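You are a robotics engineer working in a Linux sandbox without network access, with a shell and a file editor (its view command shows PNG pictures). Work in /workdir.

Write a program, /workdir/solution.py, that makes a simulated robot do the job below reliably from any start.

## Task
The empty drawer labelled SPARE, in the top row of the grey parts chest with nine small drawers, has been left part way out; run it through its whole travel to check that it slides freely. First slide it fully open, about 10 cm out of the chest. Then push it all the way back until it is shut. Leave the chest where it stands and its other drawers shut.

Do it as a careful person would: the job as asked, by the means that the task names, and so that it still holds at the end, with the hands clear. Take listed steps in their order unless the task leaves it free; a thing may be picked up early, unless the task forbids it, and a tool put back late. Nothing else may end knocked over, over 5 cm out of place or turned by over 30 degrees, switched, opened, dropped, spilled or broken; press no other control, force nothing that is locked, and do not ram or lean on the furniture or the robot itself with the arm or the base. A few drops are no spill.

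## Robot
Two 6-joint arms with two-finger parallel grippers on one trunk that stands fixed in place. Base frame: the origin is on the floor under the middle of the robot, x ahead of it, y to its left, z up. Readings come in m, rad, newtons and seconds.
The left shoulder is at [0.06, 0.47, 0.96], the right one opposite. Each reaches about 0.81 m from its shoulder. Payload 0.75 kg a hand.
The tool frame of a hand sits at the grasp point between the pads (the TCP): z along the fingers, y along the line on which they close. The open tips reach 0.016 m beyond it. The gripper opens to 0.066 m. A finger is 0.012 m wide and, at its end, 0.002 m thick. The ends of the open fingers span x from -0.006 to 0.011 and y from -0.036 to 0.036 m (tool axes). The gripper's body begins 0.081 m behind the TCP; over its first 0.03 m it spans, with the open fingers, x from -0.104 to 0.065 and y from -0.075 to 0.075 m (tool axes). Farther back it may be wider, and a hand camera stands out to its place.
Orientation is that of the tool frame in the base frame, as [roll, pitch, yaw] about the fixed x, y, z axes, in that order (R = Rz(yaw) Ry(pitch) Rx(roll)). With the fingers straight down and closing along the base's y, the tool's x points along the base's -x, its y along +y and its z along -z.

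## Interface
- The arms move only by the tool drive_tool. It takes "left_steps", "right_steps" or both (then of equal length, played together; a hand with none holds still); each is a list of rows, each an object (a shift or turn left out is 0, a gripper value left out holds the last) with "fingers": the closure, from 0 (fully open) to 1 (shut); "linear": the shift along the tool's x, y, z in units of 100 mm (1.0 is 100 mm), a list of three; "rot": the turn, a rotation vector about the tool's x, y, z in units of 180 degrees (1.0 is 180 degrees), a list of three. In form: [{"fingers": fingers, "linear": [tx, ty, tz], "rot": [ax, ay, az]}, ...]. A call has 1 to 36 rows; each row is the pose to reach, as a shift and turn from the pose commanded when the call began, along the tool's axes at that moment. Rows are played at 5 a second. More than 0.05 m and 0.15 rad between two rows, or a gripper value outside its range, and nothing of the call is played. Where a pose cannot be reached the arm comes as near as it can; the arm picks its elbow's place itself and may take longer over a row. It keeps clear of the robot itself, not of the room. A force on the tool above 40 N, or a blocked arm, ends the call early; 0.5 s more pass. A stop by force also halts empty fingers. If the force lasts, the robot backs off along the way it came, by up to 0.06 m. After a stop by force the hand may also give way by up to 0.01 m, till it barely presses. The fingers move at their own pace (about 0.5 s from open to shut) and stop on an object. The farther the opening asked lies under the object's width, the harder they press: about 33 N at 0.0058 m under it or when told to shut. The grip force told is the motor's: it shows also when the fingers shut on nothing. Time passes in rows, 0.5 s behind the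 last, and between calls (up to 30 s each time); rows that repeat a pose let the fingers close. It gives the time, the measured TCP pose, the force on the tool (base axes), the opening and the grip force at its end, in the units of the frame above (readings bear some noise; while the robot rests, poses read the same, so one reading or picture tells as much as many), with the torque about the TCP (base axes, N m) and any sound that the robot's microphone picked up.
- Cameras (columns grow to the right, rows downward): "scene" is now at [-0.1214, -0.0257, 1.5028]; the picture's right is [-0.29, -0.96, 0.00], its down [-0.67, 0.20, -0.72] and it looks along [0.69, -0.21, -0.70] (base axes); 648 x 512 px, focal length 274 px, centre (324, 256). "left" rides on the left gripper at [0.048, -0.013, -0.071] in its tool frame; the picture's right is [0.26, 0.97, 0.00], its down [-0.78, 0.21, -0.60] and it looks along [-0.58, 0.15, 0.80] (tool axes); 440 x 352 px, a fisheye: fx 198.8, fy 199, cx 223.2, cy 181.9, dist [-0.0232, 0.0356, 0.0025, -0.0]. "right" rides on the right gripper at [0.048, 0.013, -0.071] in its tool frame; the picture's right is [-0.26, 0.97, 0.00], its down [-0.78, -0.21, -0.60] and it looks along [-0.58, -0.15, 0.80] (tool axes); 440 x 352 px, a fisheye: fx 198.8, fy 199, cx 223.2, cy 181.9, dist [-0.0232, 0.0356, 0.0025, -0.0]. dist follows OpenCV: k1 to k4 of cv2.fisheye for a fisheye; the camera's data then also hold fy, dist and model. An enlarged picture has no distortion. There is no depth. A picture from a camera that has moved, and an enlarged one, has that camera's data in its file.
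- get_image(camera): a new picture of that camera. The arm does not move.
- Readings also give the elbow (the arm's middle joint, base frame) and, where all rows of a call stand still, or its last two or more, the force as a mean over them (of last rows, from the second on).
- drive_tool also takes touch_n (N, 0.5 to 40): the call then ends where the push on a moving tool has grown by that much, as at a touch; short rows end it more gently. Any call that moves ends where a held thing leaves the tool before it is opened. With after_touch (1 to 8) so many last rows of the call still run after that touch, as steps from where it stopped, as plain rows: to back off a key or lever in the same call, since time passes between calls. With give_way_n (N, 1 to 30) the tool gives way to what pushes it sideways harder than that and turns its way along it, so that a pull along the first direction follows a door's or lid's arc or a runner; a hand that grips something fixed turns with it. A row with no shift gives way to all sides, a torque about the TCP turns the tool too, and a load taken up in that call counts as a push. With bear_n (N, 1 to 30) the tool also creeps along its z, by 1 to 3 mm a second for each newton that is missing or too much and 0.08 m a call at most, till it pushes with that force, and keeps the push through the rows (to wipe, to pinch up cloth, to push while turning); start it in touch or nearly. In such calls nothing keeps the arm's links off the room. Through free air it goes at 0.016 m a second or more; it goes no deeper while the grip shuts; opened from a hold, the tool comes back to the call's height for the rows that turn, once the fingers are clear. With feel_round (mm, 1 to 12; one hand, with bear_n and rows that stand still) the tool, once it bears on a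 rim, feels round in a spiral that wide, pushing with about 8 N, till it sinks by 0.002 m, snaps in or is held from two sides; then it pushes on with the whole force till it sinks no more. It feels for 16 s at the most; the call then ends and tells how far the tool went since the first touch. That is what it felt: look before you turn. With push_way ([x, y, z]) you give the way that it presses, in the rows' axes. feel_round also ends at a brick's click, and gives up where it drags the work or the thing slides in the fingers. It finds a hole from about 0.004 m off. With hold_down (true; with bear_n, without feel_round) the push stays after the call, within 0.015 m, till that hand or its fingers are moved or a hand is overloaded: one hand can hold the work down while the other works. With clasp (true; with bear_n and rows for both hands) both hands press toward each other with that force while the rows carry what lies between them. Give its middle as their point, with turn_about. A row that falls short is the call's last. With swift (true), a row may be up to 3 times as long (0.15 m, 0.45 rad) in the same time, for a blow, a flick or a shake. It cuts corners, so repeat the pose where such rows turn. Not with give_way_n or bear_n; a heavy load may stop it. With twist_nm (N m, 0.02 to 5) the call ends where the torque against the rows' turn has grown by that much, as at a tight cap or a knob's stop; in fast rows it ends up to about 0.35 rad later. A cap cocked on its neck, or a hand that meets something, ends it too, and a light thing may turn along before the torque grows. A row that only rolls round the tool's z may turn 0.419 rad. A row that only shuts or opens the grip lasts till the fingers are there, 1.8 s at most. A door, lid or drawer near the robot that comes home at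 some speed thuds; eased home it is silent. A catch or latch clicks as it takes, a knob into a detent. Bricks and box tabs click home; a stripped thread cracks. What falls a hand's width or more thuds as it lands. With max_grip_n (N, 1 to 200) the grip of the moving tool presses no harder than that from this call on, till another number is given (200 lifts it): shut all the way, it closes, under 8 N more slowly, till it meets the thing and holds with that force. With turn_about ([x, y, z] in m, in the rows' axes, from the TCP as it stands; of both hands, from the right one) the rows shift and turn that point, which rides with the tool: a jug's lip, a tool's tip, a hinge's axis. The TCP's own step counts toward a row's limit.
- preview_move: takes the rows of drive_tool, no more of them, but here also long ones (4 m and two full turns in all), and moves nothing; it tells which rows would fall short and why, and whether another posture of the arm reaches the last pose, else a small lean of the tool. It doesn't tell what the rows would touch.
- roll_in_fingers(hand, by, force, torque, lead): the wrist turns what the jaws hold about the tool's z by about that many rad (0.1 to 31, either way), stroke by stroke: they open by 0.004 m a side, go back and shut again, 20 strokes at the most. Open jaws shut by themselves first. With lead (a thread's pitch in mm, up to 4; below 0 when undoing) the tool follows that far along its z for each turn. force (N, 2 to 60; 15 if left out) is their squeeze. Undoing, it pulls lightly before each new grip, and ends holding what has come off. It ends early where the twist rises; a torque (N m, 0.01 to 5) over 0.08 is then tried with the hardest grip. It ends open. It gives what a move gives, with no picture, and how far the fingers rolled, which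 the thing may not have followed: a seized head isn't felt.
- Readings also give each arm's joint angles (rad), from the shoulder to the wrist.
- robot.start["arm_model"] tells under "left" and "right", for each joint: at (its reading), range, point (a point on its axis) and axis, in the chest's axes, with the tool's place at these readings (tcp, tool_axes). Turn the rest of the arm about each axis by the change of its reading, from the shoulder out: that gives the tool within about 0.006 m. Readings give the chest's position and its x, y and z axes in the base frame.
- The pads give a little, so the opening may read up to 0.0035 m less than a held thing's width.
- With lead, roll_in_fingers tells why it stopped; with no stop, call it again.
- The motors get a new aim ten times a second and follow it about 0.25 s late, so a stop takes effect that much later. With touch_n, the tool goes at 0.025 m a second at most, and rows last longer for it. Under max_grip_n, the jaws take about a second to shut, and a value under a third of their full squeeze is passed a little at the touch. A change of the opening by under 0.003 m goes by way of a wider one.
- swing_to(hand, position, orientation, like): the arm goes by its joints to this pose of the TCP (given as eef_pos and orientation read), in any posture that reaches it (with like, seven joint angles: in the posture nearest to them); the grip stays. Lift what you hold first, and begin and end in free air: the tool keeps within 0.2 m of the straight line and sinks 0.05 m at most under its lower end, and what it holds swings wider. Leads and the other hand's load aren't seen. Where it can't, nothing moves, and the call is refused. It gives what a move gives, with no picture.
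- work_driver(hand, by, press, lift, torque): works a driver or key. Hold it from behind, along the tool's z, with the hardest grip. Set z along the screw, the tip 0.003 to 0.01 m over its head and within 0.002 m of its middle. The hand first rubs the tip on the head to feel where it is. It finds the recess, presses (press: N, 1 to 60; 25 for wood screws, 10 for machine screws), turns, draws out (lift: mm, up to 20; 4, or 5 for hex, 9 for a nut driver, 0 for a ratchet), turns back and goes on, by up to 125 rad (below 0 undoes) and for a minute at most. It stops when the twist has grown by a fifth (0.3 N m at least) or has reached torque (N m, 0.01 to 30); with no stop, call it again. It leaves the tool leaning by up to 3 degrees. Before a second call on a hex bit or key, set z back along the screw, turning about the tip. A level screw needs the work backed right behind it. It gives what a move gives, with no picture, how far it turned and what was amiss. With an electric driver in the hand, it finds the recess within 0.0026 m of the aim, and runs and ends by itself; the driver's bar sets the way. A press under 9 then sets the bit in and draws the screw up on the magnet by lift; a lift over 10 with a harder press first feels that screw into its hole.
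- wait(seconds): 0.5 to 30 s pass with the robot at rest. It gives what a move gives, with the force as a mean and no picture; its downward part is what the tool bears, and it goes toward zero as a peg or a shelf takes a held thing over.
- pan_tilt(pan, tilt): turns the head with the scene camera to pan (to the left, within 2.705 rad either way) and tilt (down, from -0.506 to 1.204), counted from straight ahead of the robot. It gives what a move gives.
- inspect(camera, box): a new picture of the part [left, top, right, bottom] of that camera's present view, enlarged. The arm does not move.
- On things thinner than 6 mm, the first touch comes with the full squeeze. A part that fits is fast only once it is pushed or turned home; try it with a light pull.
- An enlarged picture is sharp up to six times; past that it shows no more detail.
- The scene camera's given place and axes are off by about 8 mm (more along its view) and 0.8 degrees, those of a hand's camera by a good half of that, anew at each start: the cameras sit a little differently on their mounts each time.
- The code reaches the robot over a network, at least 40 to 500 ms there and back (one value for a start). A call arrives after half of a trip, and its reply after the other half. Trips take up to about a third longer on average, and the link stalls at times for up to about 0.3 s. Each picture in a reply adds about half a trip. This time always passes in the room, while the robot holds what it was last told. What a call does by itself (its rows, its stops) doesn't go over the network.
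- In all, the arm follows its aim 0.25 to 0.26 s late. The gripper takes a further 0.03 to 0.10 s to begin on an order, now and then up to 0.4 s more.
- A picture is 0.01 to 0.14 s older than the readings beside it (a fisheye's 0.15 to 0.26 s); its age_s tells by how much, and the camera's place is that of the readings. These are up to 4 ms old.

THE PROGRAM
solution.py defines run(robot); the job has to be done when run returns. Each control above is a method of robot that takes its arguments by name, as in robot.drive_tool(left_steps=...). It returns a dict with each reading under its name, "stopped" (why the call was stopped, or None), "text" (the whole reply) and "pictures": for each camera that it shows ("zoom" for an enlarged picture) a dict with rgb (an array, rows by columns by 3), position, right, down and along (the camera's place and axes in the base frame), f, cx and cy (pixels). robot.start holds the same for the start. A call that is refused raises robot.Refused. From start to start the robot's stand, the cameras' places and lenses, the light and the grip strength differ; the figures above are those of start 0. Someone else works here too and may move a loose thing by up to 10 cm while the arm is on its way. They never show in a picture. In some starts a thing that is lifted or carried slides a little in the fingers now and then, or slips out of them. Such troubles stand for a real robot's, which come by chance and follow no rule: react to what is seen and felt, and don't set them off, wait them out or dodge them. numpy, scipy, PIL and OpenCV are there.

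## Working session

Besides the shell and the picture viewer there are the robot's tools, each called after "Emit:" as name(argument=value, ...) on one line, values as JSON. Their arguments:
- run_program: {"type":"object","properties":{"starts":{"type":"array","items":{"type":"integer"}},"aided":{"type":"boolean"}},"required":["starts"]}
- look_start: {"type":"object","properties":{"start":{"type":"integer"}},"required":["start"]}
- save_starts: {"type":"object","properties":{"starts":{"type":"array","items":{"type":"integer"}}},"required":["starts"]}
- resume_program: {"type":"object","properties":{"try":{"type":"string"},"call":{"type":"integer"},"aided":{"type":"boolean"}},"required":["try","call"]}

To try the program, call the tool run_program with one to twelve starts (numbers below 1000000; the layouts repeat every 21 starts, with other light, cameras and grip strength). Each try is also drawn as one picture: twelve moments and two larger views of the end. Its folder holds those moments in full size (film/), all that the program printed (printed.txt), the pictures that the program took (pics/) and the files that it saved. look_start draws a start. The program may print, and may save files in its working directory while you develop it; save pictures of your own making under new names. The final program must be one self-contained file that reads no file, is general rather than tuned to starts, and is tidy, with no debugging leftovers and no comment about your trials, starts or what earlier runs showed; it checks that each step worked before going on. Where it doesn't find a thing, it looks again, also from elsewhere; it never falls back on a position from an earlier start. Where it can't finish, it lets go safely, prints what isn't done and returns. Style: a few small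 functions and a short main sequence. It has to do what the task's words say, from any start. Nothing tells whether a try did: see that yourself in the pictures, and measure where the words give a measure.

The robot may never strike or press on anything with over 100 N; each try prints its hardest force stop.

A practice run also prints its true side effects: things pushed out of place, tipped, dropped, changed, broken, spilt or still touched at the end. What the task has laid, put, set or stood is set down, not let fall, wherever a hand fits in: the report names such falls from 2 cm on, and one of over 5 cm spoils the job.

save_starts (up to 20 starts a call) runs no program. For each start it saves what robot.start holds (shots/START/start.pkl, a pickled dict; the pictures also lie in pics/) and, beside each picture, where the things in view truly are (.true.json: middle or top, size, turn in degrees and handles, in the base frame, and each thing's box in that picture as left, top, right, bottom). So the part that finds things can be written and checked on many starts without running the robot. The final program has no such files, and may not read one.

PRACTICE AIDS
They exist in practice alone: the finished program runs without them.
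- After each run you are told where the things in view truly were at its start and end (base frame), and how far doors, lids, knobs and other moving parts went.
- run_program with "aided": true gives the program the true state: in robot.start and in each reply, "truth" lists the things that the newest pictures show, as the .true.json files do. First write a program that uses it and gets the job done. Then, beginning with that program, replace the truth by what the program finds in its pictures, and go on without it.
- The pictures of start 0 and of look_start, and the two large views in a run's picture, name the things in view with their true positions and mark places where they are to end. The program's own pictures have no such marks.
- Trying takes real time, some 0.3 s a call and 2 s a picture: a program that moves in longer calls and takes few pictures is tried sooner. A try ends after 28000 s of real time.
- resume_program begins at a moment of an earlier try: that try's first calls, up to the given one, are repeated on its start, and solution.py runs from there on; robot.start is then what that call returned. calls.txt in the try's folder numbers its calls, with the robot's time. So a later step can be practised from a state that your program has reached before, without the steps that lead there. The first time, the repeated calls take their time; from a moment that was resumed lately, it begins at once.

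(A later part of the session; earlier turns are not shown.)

```bash
cd /workdir && cat dev/sol.py && cat dev/dbg.py
```

```text
"""Slide the part-open drawer of a nine-drawer parts chest out to its stop, then shut it.

The arm's readings are some millimetres and degrees off, so the hand is steered by its own
camera: the outlines of the fingers and of the drawer fronts are fitted to its pictures.
"""
from itertools import product

import cv2
import numpy as np
from scipy import ndimage
from scipy.optimize import least_squares
from scipy.spatial.transform import Rotation

# The chest's shape (m). Its frame: origin at the foot of the middle knob, x into the chest,
# y to the left, z up. A cell is (column, row), each -1, 0 or 1.
CELLS = list(product((-1, 0, 1), repeat=2))
COLUMN, ROW = 0.095, 0.056
HALF_WIDTH, TOP, BOTTOM = 0.0424, 0.0312, -0.0164
FRONT = np.array([[0, HALF_WIDTH, TOP], [0, HALF_WIDTH, BOTTOM], [0, -HALF_WIDTH, BOTTOM], [0, -HALF_WIDTH, TOP]])
KNOB_RADIUS, KNOB_LENGTH = 0.0071, 0.0117
TRAVEL, SHUT = 0.10, 0.003

PINCH = np.array([0.0025, 0.0, 0.0095])  # where the knob's head sits between the pads (tool frame)
PITCH = np.radians(20)                   # how far the fingers point down
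REACH = 0.57                             # from shoulder to wrist, with the elbow still well bent
ZOOM_BOX = [95, 20, 350, 240]            # the fingertips and what lies ahead of and below them
GRAIN = 0.004                            # size of a pixel in the search for the chest's front
IN, OUT = 1, -1
# Places of the left hand (x, y, z, yaw); those of the right hand are mirrored.
PARK = (0.25, 0.35, 1.12)
LOOKOUTS = [(0.27, 0.10, 1.01, 0.0), (0.25, 0.03, 1.04, 0.0), (0.25, 0.18, 1.03, 0.2),
            (0.24, 0.0, 1.02, -0.3), (0.20, 0.12, 1.08, 0.0)]


class Setback(Exception):
    """A step didn't work out."""


# ---------------------------------------------------------------- shapes

def grid(*axes):
    return np.array(list(product(*axes)), float)


def placed(points, pose):
    """The points turned and shifted by a pose (shift, rotation vector)."""
    return points @ Rotation.from_rotvec(pose[3:]).as_matrix().T + pose[:3]


def relative(point, pose):
    """A point in the frame that has this pose."""
    return Rotation.from_rotvec(pose[3:]).inv().apply(point - pose[:3])


def outline(corners, samples):
    """Edge samples (point, point just ahead) along a line that has the light side on its left."""
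    share = (np.arange(samples)[:, None, None] + 0.5) / samples + np.array([[0], [0.01]])
    return np.concatenate([a + (b - a) * share for a, b in zip(corners, corners[1:])])


def front_at(cell, out=0.0):
    return np.array([-out, cell[0] * COLUMN, cell[1] * ROW])


def knob_at(cell, out=0.0):
    return front_at(cell, out + KNOB_LENGTH)


def knob_edges(eye, cell, out=0.0):
    """The outline of a knob's head as seen from the eye, less the side where its stem shows."""
    sight = knob_at(cell, out) - eye
    side = np.cross(sight, [1, 0, 1e-6])
    stem = np.cross(side, sight)
    angle = np.linspace(0.7, 2 * np.pi - 0.7, 15)[:, None]
    rim = np.cos(angle) * stem / np.linalg.norm(stem) + np.sin(angle) * side / np.linalg.norm(side)
    return outline(knob_at(cell, out) + KNOB_RADIUS * rim, 1)


def drawer_edges(eye, cell, out=0.0):
    front = outline(FRONT[[0, 1, 2, 3, 0]] + front_at(cell, out), 7)
    return np.concatenate([front, knob_edges(eye, cell, out)])


def chest_edges(eye, cells):
    return np.concatenate([drawer_edges(eye, cell) for cell in cells])


def finger_corners(side, width, length):
    """The outline of a finger's end as the hand's camera sees it (tool frame)."""
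    tip = np.array([[-0.002, 0, 0.016], [0.008, 0, 0.016], [0.008, 0.0026, 0.016]])
    inner = tip[0] + length * np.array([-0.38, 0.11, -1])
    outer = tip[2] + length * np.array([0.19, 0.47, -1])
    return ((np.array([inner, *tip, outer]) + [0, width / 2, 0]) * [1, side, 1])[::side]


def pointing(yaw=0.0):
    """The tool's turn with the fingers ahead and a little down, closing sideways."""
    return Rotation.from_euler("xyz", [np.pi, np.pi / 2 - PITCH, np.pi + yaw])


# ---------------------------------------------------------------- seeing

class View:
    """An undistorted picture from a hand's camera. Its points are given in the tool frame."""

    def __init__(self, picture, position, turn):
        self.grey = cv2.GaussianBlur(picture["rgb"].mean(axis=2).astype(np.float32), (0, 0), 0.7)
        self.eye = turn.inv().apply(picture["position"] - position)
        self.axes = turn.inv().apply([picture["right"], picture["down"], picture["along"]])
        self.f, self.centre = picture["f"], np.array([picture["cx"], picture["cy"]]) - 0.5

    def pixels(self, points):
        seen = (points - self.eye) @ self.axes.T
        return self.f * seen[..., :2] / np.maximum(seen[..., 2:], 0.005) + self.centre

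    def sample(self, pixels):
        return ndimage.map_coordinates(self.grey, [pixels[..., 1], pixels[..., 0]], order=1, cval=np.nan)

    def hide(self, corners):
        """Blank the part of the picture that a body with these corners covers."""
        mask = np.zeros(self.grey.shape, np.uint8)
        cv2.fillConvexPoly(mask, cv2.convexHull(self.pixels(corners).round().astype(np.int32)), 1)
        self.grey[ndimage.binary_dilation(mask, iterations=3)] = np.nan

    def across(self, edges):
        """The pixel of each edge sample and the way from its light to its dark side."""
        pixels = self.pixels(edges)
        way = pixels[..., 1, :] - pixels[..., 0, :]
        way /= np.linalg.norm(way, axis=-1, keepdims=True) + 1e-12
        return pixels[..., 0, :], way[..., ::-1] * [-1, 1]

    def contrast(self, edges, span=2.0):
        """How much darker the picture gets across each edge sample (NaN where it isn't seen)."""
        at, way = self.across(edges)
        light, dark = self.sample(at - span * way), self.sample(at + span * way)
        return np.clip((light - dark) / (light + 20), -0.2, 0.35)

    def best(self, candidates):
        """The index of the set of edges that matches the picture best."""
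        return np.argmax(np.nansum(self.contrast(np.asarray(candidates)), axis=-1))

    def snap(self, edges, reach):
        """The picture's edge near each sample: its pixel, the way across, and whether there is one."""
        at, way = self.across(edges)
        steps = np.arange(-reach - 1.5, reach + 1.6, 0.5)
        profile = self.sample(at[:, None] + steps[:, None] * way[:, None])
        drop = np.nan_to_num(profile[:, :-4] - profile[:, 4:])
        steps, each = steps[3:-3], np.arange(len(at))
        peaks = (drop[:, 1:-1] >= drop[:, :-2]) & (drop[:, 1:-1] > drop[:, 2:])
        k = np.argmax(peaks * drop[:, 1:-1] * (1 - 0.5 * (steps / reach) ** 2), axis=1)
        before, peak, after = drop[each, k], drop[each, k + 1], drop[each, k + 2]
        shift = steps[k] + 0.25 * (before - after) / np.minimum(before - 2 * peak + after, -1e-6)
        found = peaks[each, k] & (peak > 0.07 * (profile[each, k + 1] + 20))
        return at + shift[:, None] * way, way, found

    def fit(self, model, guess, spread, reaches):
        """The parameters near a guess that lay the model's edges on the picture's."""
        def misses(change, at, way, found, scale):
            miss = np.sum((self.pixels(model(guess + change * spread)[:, 0]) - at) * way, axis=1)[found]
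            return np.r_[np.sign(miss) * scale * np.sqrt(np.log1p((miss / scale) ** 2)), change]

        change = np.zeros(len(guess))
        for reach in reaches:
            marks = self.snap(model(guess + change * spread), reach)
            change = least_squares(misses, change, method="lm", args=(*marks, reach / 4)).x
        return guess + change * spread

    def support(self, edges):
        """The share of the visible edge samples that lie on an edge of the picture, and their number."""
        at, _, found = self.snap(edges, 2)
        visible = ~np.isnan(self.contrast(edges, 3.5))
        close = np.linalg.norm(at - self.pixels(edges[:, 0]), axis=1) < 1.3
        return (found & close & visible).sum() / max(visible.sum(), 1), visible.sum()


def camera_offset(view, width):
    """How far the camera sits from its given place, judged by the outline of the open fingers."""
    edges = np.concatenate([outline([a, b], int(np.linalg.norm(b - a) / 0.0012))
                            for corners in (finger_corners(side, width, 0.035) for side in (-1, 1))
                            for a, b in zip(corners, corners[1:])])
    across = np.arange(-0.012, 0.0121, 0.001)
    shifts = grid(across, across, np.arange(-0.024, 0.025, 0.003)) @ view.axes
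    guess = np.r_[shifts[view.best(edges[::2] + shifts[:, None, None])], 0, 0, 0]
    pose = view.fit(lambda pose: placed(edges, pose), guess, 0.005, (5, 3, 2, 2))
    if view.support(placed(edges, pose))[0] < 0.6:
        raise Setback("the fingers don't show clearly")
    return PINCH - placed(PINCH, pose)


def fine_detail(image):
    return cv2.GaussianBlur(image, (0, 0), 0.8) - cv2.GaussianBlur(image, (0, 0), 3.0)


def front_pattern():
    """The chest's front as light drawers in a dark frame, and the place of its first pixel."""
    y, z = np.meshgrid(np.arange(-0.144, 0.145, GRAIN), np.arange(-0.08, 0.093, GRAIN))
    dy, dz = (y + COLUMN / 2) % COLUMN - COLUMN / 2, (z - BOTTOM) % ROW + BOTTOM
    light = (np.abs(dy) < HALF_WIDTH) & (dz < TOP) & (np.hypot(dy, dz) > KNOB_RADIUS)
    return fine_detail(light.astype(np.float32)), np.array([0, y[0, 0], z[0, 0]])


def match_front(view, turn, distance):
    """The best match of the front's pattern on a plane of this turn and distance: score and pose."""
    pattern, first = front_pattern()
    y, z = np.meshgrid(np.arange(-1.3 * distance, 1.3 * distance, GRAIN),
                       np.arange(-1.2 * distance, 0.6 * distance, GRAIN))
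    plane = np.dstack([np.full_like(y, distance), y, z]) @ turn.as_matrix().T + view.eye
    flat = cv2.remap(view.grey, view.pixels(plane).astype(np.float32), None, cv2.INTER_LINEAR,
                     borderMode=cv2.BORDER_REPLICATE)
    detail = np.clip(fine_detail(np.log(flat + 20)), -0.15, 0.15)
    _, score, _, (column, row) = cv2.minMaxLoc(cv2.matchTemplate(detail, pattern, cv2.TM_CCORR))
    return score, np.r_[plane[row, column] - turn.apply(first), turn.as_rotvec()]


def fit_chest(view, guess, cells, reaches):
    edges = chest_edges(relative(view.eye, guess), cells)
    return view.fit(lambda pose: placed(edges, pose), guess, np.repeat([0.02, 0.1], 3), reaches)


def chest_support(view, pose, cells):
    return view.support(placed(chest_edges(relative(view.eye, pose), cells), pose))


def find_chest(view, tool_turn):
    """The chest's pose in the tool frame, searched for in the whole picture."""
    turns = tool_turn.inv() * Rotation.from_euler("xyz", grid((-4, 0, 4), [0], range(-30, 31, 10)), degrees=True)
    matches = [match_front(view, turn, distance) for turn in turns for distance in np.geomspace(0.17, 0.6, 22)]
    poses = [fit_chest(view, guess, CELLS, (8, 6, 4, 3, 2, 2))
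             for _, guess in sorted(matches, key=lambda match: -match[0])[:5]]
    pose = max(poses, key=lambda pose: np.prod(chest_support(view, pose, CELLS)))
    supports = [chest_support(view, pose, [cell]) for cell in CELLS]
    if sum(share > 0.5 and count > 25 for share, count in supports) < 7:
        raise Setback("the chest isn't in view")
    return pose


def track_chest(view, guess, cell, out):
    """The chest's pose in the tool frame, near a guess, from the drawers other than the open one."""
    shut = [other for other in CELLS if other != cell]
    across = np.arange(-0.02, 0.021, 0.002)
    shifts = Rotation.from_rotvec(guess[3:]).apply(grid(np.arange(-0.016, 0.017, 0.004), across, across))
    edges = placed(chest_edges(relative(view.eye, guess), shut)[::3], guess)
    guess = guess + np.r_[shifts[view.best(edges + shifts[:, None, None])], 0, 0, 0]
    view.hide(placed(np.r_[FRONT + front_at(cell), FRONT + front_at(cell, out)], guess))
    pose = fit_chest(view, guess, shut, (5, 3, 2, 2))
    share, count = chest_support(view, pose, shut)
    if share < 0.65 or count < 50:
        raise Setback("the chest isn't where it was")
    return pose


def drawer_out(view, pose, cell):
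    """How far a drawer stands out of the chest; NaN if its knob isn't seen."""
    eye, outs = relative(view.eye, pose), np.arange(0, 1.15 * TRAVEL, 0.001)
    guess = outs[[view.best([placed(drawer_edges(eye, cell, out), pose) for out in outs])]]
    out = view.fit(lambda out: placed(knob_edges(eye, cell, out[0]), pose), guess, 0.01, (3, 2))[0]
    return out if view.support(placed(knob_edges(eye, cell, out), pose))[0] > 0.55 else np.nan


# ---------------------------------------------------------------- the hand and the drawer

class Hand:
    """One arm: its latest readings, the pose last commanded (its aim) and its camera."""

    def __init__(self, robot, name):
        self.robot, self.name, self.side = robot, name, 1 if name == "left" else -1
        self.shoulder = np.add(robot.start["chest position"], robot.start["arm_model"][name]["point"][1])
        self.read(robot.start)
        self.aim, self.aim_turn = self.position, self.turn
        self.offset = None  # of the camera on its mount
        self.lag = {}       # aim less position after a free move IN or OUT: the joints' sag and friction

    def read(self, reply):
        self.position = np.array(reply[f"{self.name}_eef_pos"])
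        self.turn = Rotation.from_euler("xyz", reply[f"{self.name}_orientation"])
        self.width = reply[f"{self.name}_width"]

    def drive(self, rows, **options):
        reply = self.robot.drive_tool(**{f"{self.name}_steps": rows}, **options)
        self.read(reply)
        if reply["stopped"]:
            self.aim, self.aim_turn = self.position, self.turn
            raise Setback(f"the arm was stopped ({reply['stopped']})")

    def move(self, aim, turn=None, step=0.012):
        """Go straight to a new aim, by at most this step a row, and come to rest."""
        turn = self.aim_turn if turn is None else turn
        shift, spin = self.aim_turn.inv().apply(aim - self.aim), (self.aim_turn.inv() * turn).as_rotvec()
        count = min(34, 1 + int(max(np.linalg.norm(shift) / step, np.linalg.norm(spin) / 0.1)))
        self.drive([{"linear": (10 * share * shift).tolist(), "rot": (share * spin / np.pi).tolist()}
                    for share in np.minimum(np.arange(1, count + 2) / count, 1)])
        self.aim, self.aim_turn = np.array(aim), turn

    def grip(self, closure):
        self.drive([{"fingers": closure}] * 3, max_grip_n=15)

    def park(self):
        self.move(np.multiply(PARK, [1, self.side, 1]), step=0.025)

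    def view(self):
        picture = self.robot.inspect(camera=self.name, box=ZOOM_BOX)["pictures"]["zoom"]
        view = View(picture, self.position, self.turn)
        if self.offset is None:
            self.offset = camera_offset(view, self.width)
        view.eye += self.offset
        return view


class Drawer:
    """A drawer as a hand sees it: how far it is out, and where the pinch point is in the chest's frame."""

    def __init__(self, hand, pose, cell, out):
        self.hand, self.cell, self.out = hand, cell, out
        self.note(pose)

    def note(self, pose):
        self.pinch = relative(PINCH, pose)
        self.seen_from = self.hand.position + self.hand.turn.apply(PINCH)
        self.turn = self.hand.turn * Rotation.from_rotvec(pose[3:])
        self.level = Rotation.from_euler("z", self.turn.as_euler("xyz")[2])  # the chest stands upright

    def miss(self, gap=0.0):
        """The way from the pinch point to the place this far before the knob (chest's axes)."""
        return knob_at(self.cell, self.out + gap) - self.pinch

    def look(self, held=False):
        """Take a picture and find the chest again. A held drawer has come along with the hand."""
        hand, before = self.hand, self.pinch
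        moved = self.level.inv().apply(hand.position + hand.turn.apply(PINCH) - self.seen_from)
        turn = hand.turn.inv() * self.turn
        view = hand.view()
        for side in (-1, 1):
            view.hide(finger_corners(side, hand.width, 0.07))
        whole = view.grey.copy()
        guess = np.r_[PINCH - turn.apply(before + moved), turn.as_rotvec()]
        pose = track_chest(view, guess, self.cell, self.out - held * moved[0])
        self.note(pose)
        view.grey = whole
        if held:
            self.out -= self.pinch[0] - before[0]
        elif not abs(drawer_out(view, pose, self.cell) - self.out) < 0.012:
            raise Setback("the drawer isn't where it was")


# ---------------------------------------------------------------- the steps

def survey(hand, cell=None):
    """Find the chest and, in its top row, the drawer that stands out (or that of the given cell)."""
    for x, y, z, yaw in LOOKOUTS:
        hand.move(np.array([x, hand.side * y, z]), pointing(hand.side * yaw), step=0.025)
        try:
            view = hand.view()
            pose = find_chest(view, hand.turn)
        except Setback as setback:
            print(f"Looking from elsewhere: {setback}.")
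            continue
        for top in [cell] if cell else [(column, 1) for column in (-1, 0, 1)]:
            out = drawer_out(view, pose, top)
            if out > (-0.01 if cell else 0.01):
                return Drawer(hand, pose, top, out)
    raise Setback("the drawer wasn't found")


def stretch(hand, drawer):
    """How far this hand's wrist would be from its shoulder with the drawer shut."""
    wrist = drawer.miss(-drawer.out) - pointing().apply([0, 0, 0.21])
    return np.linalg.norm(drawer.seen_from + drawer.level.apply(wrist) - hand.shoulder)


def steer(drawer, gap, square=False):
    """Bring the open hand onto the drawer's line, this far before the knob, and look."""
    hand, miss = drawer.hand, drawer.miss(gap)
    way = IN if miss[0] > 0 else OUT
    turn = drawer.turn * pointing() * hand.turn.inv() * hand.aim_turn if square else None
    hand.move(hand.position + drawer.level.apply(miss) + hand.lag.get(way, hand.aim - hand.position), turn)
    hand.lag[way] = hand.aim - hand.position
    drawer.look()


def take_knob(drawer):
    """Line up with the knob and grip it. A dry run out and in gives the arm's lag for both ways."""
    hand = drawer.hand
    hand.lag = {}
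    steer(drawer, 0.11, square=True)
    for gap in (0.06, 0.02):
        steer(drawer, gap, square=gap > 0.05)
    for _ in range(3):
        for gap in (0.05, 0.07, 0.035, 0.015, 0.0):
            steer(drawer, gap)
        if np.all(np.abs(drawer.miss()) < [0.0025, 0.002, 0.003]):
            break
    else:
        raise Setback("the fingers didn't line up with the knob")
    hand.grip(1.0)
    check_hold(drawer)


def check_hold(drawer):
    if not 1.2 * KNOB_RADIUS < drawer.hand.width < 2.5 * KNOB_RADIUS:
        raise Setback("the knob isn't in the fingers")
    drawer.look(held=True)


def slide(drawer, way):
    """Slide the held drawer IN or OUT until it stops following the hand, so that the chest stays put."""
    hand, end = drawer.hand, 0.0 if way == IN else TRAVEL
    slack = 0.0
    for count in range(40):
        before, axis = drawer.out, drawer.level.apply([way, 0, 0])
        step = np.clip(way * (before - end) - 0.005, 0.002, 0.015)
        aim = hand.position + hand.lag[way]  # no sideways load, wherever the runners have led the hand
        if count:
            aim += axis * (axis @ (hand.aim - aim))
        hand.move(aim + step * axis, step=0.006)
        check_hold(drawer)
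        short = step - way * (before - drawer.out)
        slack = max(0.0, slack + short) if step < 0.005 or (count and short > step / 2) else 0.0
        if way * (drawer.out - end) < SHUT / 2 and slack > 0.0025:
            hand.move(hand.aim - slack * axis)
            return
        if slack > 0.008:
            break
    raise Setback(f"the drawer sticks {drawer.out * 1000:.0f} mm out")


def let_go(drawer):
    """Open the fingers and back straight away from the drawer."""
    hand = drawer.hand
    hand.grip(0.0)
    back = drawer.level.apply([-0.05, 0, 0.01])
    hand.move(hand.position + back + hand.lag.get(OUT, hand.aim - hand.position))


def run(robot):
    hand, other = Hand(robot, "left"), Hand(robot, "right")
    cell, opened = None, False
    for attempt in range(7):
        try:
            other.park()
            drawer = survey(hand, cell)
            cell = drawer.cell
            if opened and drawer.out < SHUT:
                print("Done: the drawer was slid fully open and is shut again.")
                return
            if stretch(hand, drawer) > max(REACH, stretch(other, drawer) + 0.02):
                hand, other = other, hand
                continue
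            try:
                take_knob(drawer)
                if not opened:
                    slide(drawer, OUT)
                    opened = True
                    print(f"The drawer is at its stop, {drawer.out * 1000:.0f} mm out.")
                slide(drawer, IN)
            finally:
                let_go(drawer)
        except (Setback, robot.Refused) as setback:
            print(f"Setback: {setback}.")
    print("Not done: the drawer " + ("isn't seen to be shut." if opened else "wasn't slid fully open and shut."))


# ---- development log
import pickle as _pk
_LOG = []; _S = {}
def _thing(name):
    t = _S.get('truth')
    if isinstance(t, dict): t = t['things']
    for x in t or []:
        if x['name'] == name: return x
_read = Hand.read
def _rd(self, reply):
    _read(self, reply); self.force = reply[self.name + '_force']; self.clock = reply['clock']
Hand.read = _rd
_look = Drawer.look
def _lk(self, held=False):
    try: _look(self, held)
    finally:
        h = self.hand; sp, ch = _thing('spare drawer'), _thing('parts chest'); f = lambda v: ' '.join('%6.1f' % x for x in v)
        _S['lines'].append('%5.1f %s out %5.1f miss %s | p %s | lag %s | F %s | w %.1f | %s %s' % (h.clock, 'H' if held else '-', self.out * 1e3, f(self.miss() * 1e3), f(h.position * 1e3), f((h.aim - h.position) * 1e3), f(h.force), h.width * 1e3, sp and round(sp['now'] * 1e3, 1), ch and (ch['centre'], ch['yaw'], ch['tilt'])))
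Drawer.look = _lk
_run = run
def run(robot):
    _S['lines'] = []
    insp = robot.inspect
    class P:
        def __getattr__(s, k): return getattr(robot, k)
        def inspect(s, **kw):
            r = insp(**kw); _S['truth'] = r.get('truth'); _LOG.append([r['pictures']['zoom'], r.get('truth')]); return r
    view = Hand.view
    def vw(self):
        n = len(_LOG)
        try: return view(self)
        finally:
            if len(_LOG) > n: _LOG[-1] += [self.position, self.turn, self.width, self.offset]
    Hand.view = vw
    try: _run(P())
    finally:
        open('trace.txt', 'w').write('\n'.join(_S['lines']) + '\n'); _pk.dump(_LOG, open('log.pkl', 'wb'))
```

```bash
cd /workdir && ls runs/007_start5 && cat runs/007_start5/trace.txt && cat runs/007_start5/printed.txt
```

```text
calls.txt
film
film.png
log.pkl
pics
printed.txt
solution.py
trace.txt
 14.6 - out  35.4 miss  119.4    4.1    3.0 | p  365.2  -27.8  920.1 | lag    1.6   -1.4   -3.4 | F   -4.9   18.3    2.9 | w 66.0 | 35.0 ([0.63, 0.09, 0.866], -90.0, 0)
 17.3 - out  35.4 miss   60.4    4.7    0.4 | p  424.6  -28.6  923.5 | lag    1.7   -0.9   -3.8 | F   -8.7   18.9    3.1 | w 66.0 | 35.0 ([0.63, 0.09, 0.866], -90.0, 0)
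 19.7 - out  35.4 miss   21.2    3.2    1.4 | p  465.2  -27.4  923.0 | lag    1.7   -0.3   -2.9 | F  -10.2   18.8    2.8 | w 66.0 | 35.0 ([0.63, 0.09, 0.866], -90.0, 0)
 22.2 - out  35.4 miss   44.9   -1.6   20.7 | p  440.1  -22.2  902.8 | lag   -1.7   -0.4   18.7 | F    9.7  -21.6   -8.3 | w 66.0 | 35.0 ([0.63, 0.09, 0.866], -90.0, 0)
 24.3 - out  35.4 miss   70.3   -0.8   -1.1 | p  414.8  -23.0  925.4 | lag   -1.5    0.7   16.8 | F    8.2  -20.5   -6.9 | w 66.0 | 35.0 ([0.63, 0.09, 0.866], -90.0, 0)
 26.6 - out  35.4 miss   36.2    1.4   -0.2 | p  449.5  -25.8  924.1 | lag    2.1   -1.0   -2.6 | F   -9.1   18.6    4.1 | w 66.0 | 35.0 ([0.63, 0.09, 0.866], -90.0, 0)
 28.9 - out  35.4 miss   14.8    2.2    0.3 | p  471.2  -26.4  924.3 | lag    1.7   -0.5   -3.0 | F  -10.2   19.7    3.4 | w 66.0 | 35.0 ([0.63, 0.09, 0.866], -90.0, 0)
 31.1 - out  35.4 miss   -0.2    0.3    0.5 | p  486.2  -24.7  924.2 | lag    1.6   -1.0   -2.6 | F  -12.0   20.7    2.9 | w 66.0 | 35.0 ([0.63, 0.09, 0.866], -90.0, 0)
 34.8 H out  33.7 miss   -0.2    0.3    0.9 | p  488.4  -25.6  923.6 | lag   -0.6   -0.1   -2.0 | F   -6.5   15.4    2.4 | w 13.2 | 34.3 ([0.63, 0.089, 0.866], -90.0, 0)
 37.4 H out  49.1 miss   -0.2   -0.0    1.2 | p  472.8  -25.4  923.8 | lag   -0.9    1.5   16.6 | F   12.0  -21.4   -6.1 | w 13.2 | 50.0 ([0.63, 0.089, 0.866], -90.0, 0)
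 39.9 H out  64.7 miss   -0.2    0.1    1.3 | p  457.3  -25.5  923.5 | lag   -0.4    1.8   17.1 | F   10.3  -21.3   -7.0 | w 13.2 | 65.3 ([0.63, 0.089, 0.866], -90.0, 0)
 42.2 H out  79.3 miss   -0.2    0.1    1.2 | p  442.6  -25.6  923.3 | lag   -0.8    1.8   17.0 | F   10.4  -22.1   -6.6 | w 13.2 | 80.2 ([0.63, 0.089, 0.866], -90.0, 0)
 44.5 H out  94.2 miss   -0.2    0.3    1.1 | p  427.5  -25.7  923.2 | lag   -0.7    1.8   16.9 | F    9.5  -22.6   -7.4 | w 13.2 | 95.0 ([0.63, 0.089, 0.866], -90.0, 0)
 46.7 H out  95.0 miss   -0.2    0.0    1.4 | p  426.6  -25.6  923.0 | lag   -1.9    0.7   17.0 | F    8.1  -16.5   -7.1 | w 13.2 | 96.1 ([0.63, 0.089, 0.866], -90.0, 0)
 48.4 H out  97.1 miss   -0.2    0.1    1.3 | p  424.7  -25.6  923.1 | lag   -2.0    0.9   16.7 | F   10.4  -22.1   -6.9 | w 13.2 | 98.0 ([0.63, 0.089, 0.866], -90.0, 0)
 50.1 H out  99.9 miss   -0.2   -0.1    1.4 | p  421.9  -25.5  923.0 | lag   -1.2    0.8   16.9 | F    9.6  -22.0   -7.1 | w 13.2 | 100.7 ([0.63, 0.089, 0.866], -90.0, 0)
 51.8 H out 101.8 miss   -0.2    0.0    1.4 | p  419.8  -25.6  923.0 | lag   -1.1    0.9   16.8 | F    8.1  -21.0   -6.5 | w 13.2 | 102.7 ([0.63, 0.089, 0.866], -90.0, 0)
 53.6 H out 103.3 miss   -0.2    0.4    1.2 | p  417.9  -25.6  923.1 | lag   -1.2    0.8   16.7 | F    8.2  -21.1   -6.9 | w 13.2 | 104.6 ([0.63, 0.089, 0.866], -90.0, 0)
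 55.4 H out 104.0 miss   -0.2    0.2    1.5 | p  417.2  -25.1  922.9 | lag   -2.5    0.3   17.0 | F   10.6  -21.9   -7.4 | w 13.2 | 105.0 ([0.63, 0.089, 0.866], -90.0, 0)
 57.2 H out 104.1 miss   -0.2    0.4    1.0 | p  416.2  -24.5  923.2 | lag   -3.5    0.3   16.5 | F   11.7  -22.0   -7.0 | w 13.2 | 105.0 ([0.629, 0.089, 0.866], -90.0, 0)
 60.8 H out  89.1 miss   -0.2    0.1    1.2 | p  431.6  -24.3  923.0 | lag    1.0   -1.9   -2.4 | F   -8.9   18.7    4.5 | w 13.2 | 89.4 ([0.629, 0.09, 0.866], -90.0, 0)
 63.0 H out  73.4 miss   -0.2    0.0    1.0 | p  446.7  -24.2  923.1 | lag    1.0   -2.1   -2.7 | F   -8.9   20.6    2.8 | w 13.2 | 74.3 ([0.629, 0.09, 0.866], -90.0, 0)
 65.5 H out  59.5 miss   -0.2   -0.4    0.9 | p  461.4  -24.0  923.2 | lag    1.3   -2.2   -2.7 | F  -11.2   19.4    3.7 | w 13.2 | 59.6 ([0.629, 0.09, 0.866], -90.0, 0)
 68.6 H out  45.0 miss   -0.2    0.1    1.0 | p  476.4  -24.5  923.6 | lag    1.4   -1.5   -3.0 | F  -11.7   20.5    4.6 | w 13.2 | 44.9 ([0.629, 0.09, 0.866], -90.0, 0)
 70.9 H out  29.7 miss   -0.2    0.1    0.7 | p  491.7  -24.6  923.9 | lag    1.1   -1.9   -2.9 | F  -11.7   22.2    3.4 | w 13.2 | 29.7 ([0.629, 0.09, 0.866], -90.0, 0)
 75.0 H out  13.6 miss   -0.2    0.1    1.1 | p  506.8  -24.4  924.3 | lag    1.0   -2.2   -3.0 | F  -13.1   22.1    3.8 | w 13.2 | 14.6 ([0.629, 0.09, 0.866], -90.0, 0)
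 77.1 H out   5.3 miss   -0.2   -0.1    1.3 | p  515.6  -24.3  924.0 | lag    0.9   -1.7   -2.3 | F  -12.5   20.8    3.7 | w 13.2 | 6.1 ([0.629, 0.09, 0.866], -90.0, 0)
 78.8 H out   3.5 miss   -0.2   -0.1    1.0 | p  517.5  -24.4  924.5 | lag    1.1   -1.0   -3.1 | F  -12.2   21.9    2.5 | w 13.2 | 4.1 ([0.629, 0.09, 0.866], -90.0, 0)
 80.5 H out   1.5 miss   -0.2    0.2    1.1 | p  519.5  -24.4  924.4 | lag    1.1   -1.1   -2.5 | F  -13.2   21.5    3.7 | w 13.2 | 2.0 ([0.629, 0.09, 0.866], -90.0, 0)
 82.4 H out  -0.5 miss   -0.2   -0.2    1.2 | p  521.4  -24.2  924.3 | lag    1.2   -1.3   -2.5 | F  -14.0   21.0    3.4 | w 13.2 | 0.2 ([0.629, 0.09, 0.866], -90.0, 0)
 84.3 H out  -1.0 miss   -0.2    0.1    1.3 | p  522.3  -24.9  924.1 | lag    2.3   -0.4   -2.4 | F  -17.4   23.3    4.2 | w 13.2 | -0.0 ([0.629, 0.089, 0.866], -90.0, 0)
 86.2 H out   0.6 miss   -0.2    0.1    0.3 | p  523.7  -26.1  924.4 | lag    2.9    0.0   -2.9 | F  -16.6   24.4    3.7 | w 13.2 | -0.0 ([0.63, 0.089, 0.866], -90.0, 0)
The drawer is at its stop, 104 mm out.
Done: the drawer was slid fully open and is shut again.
```

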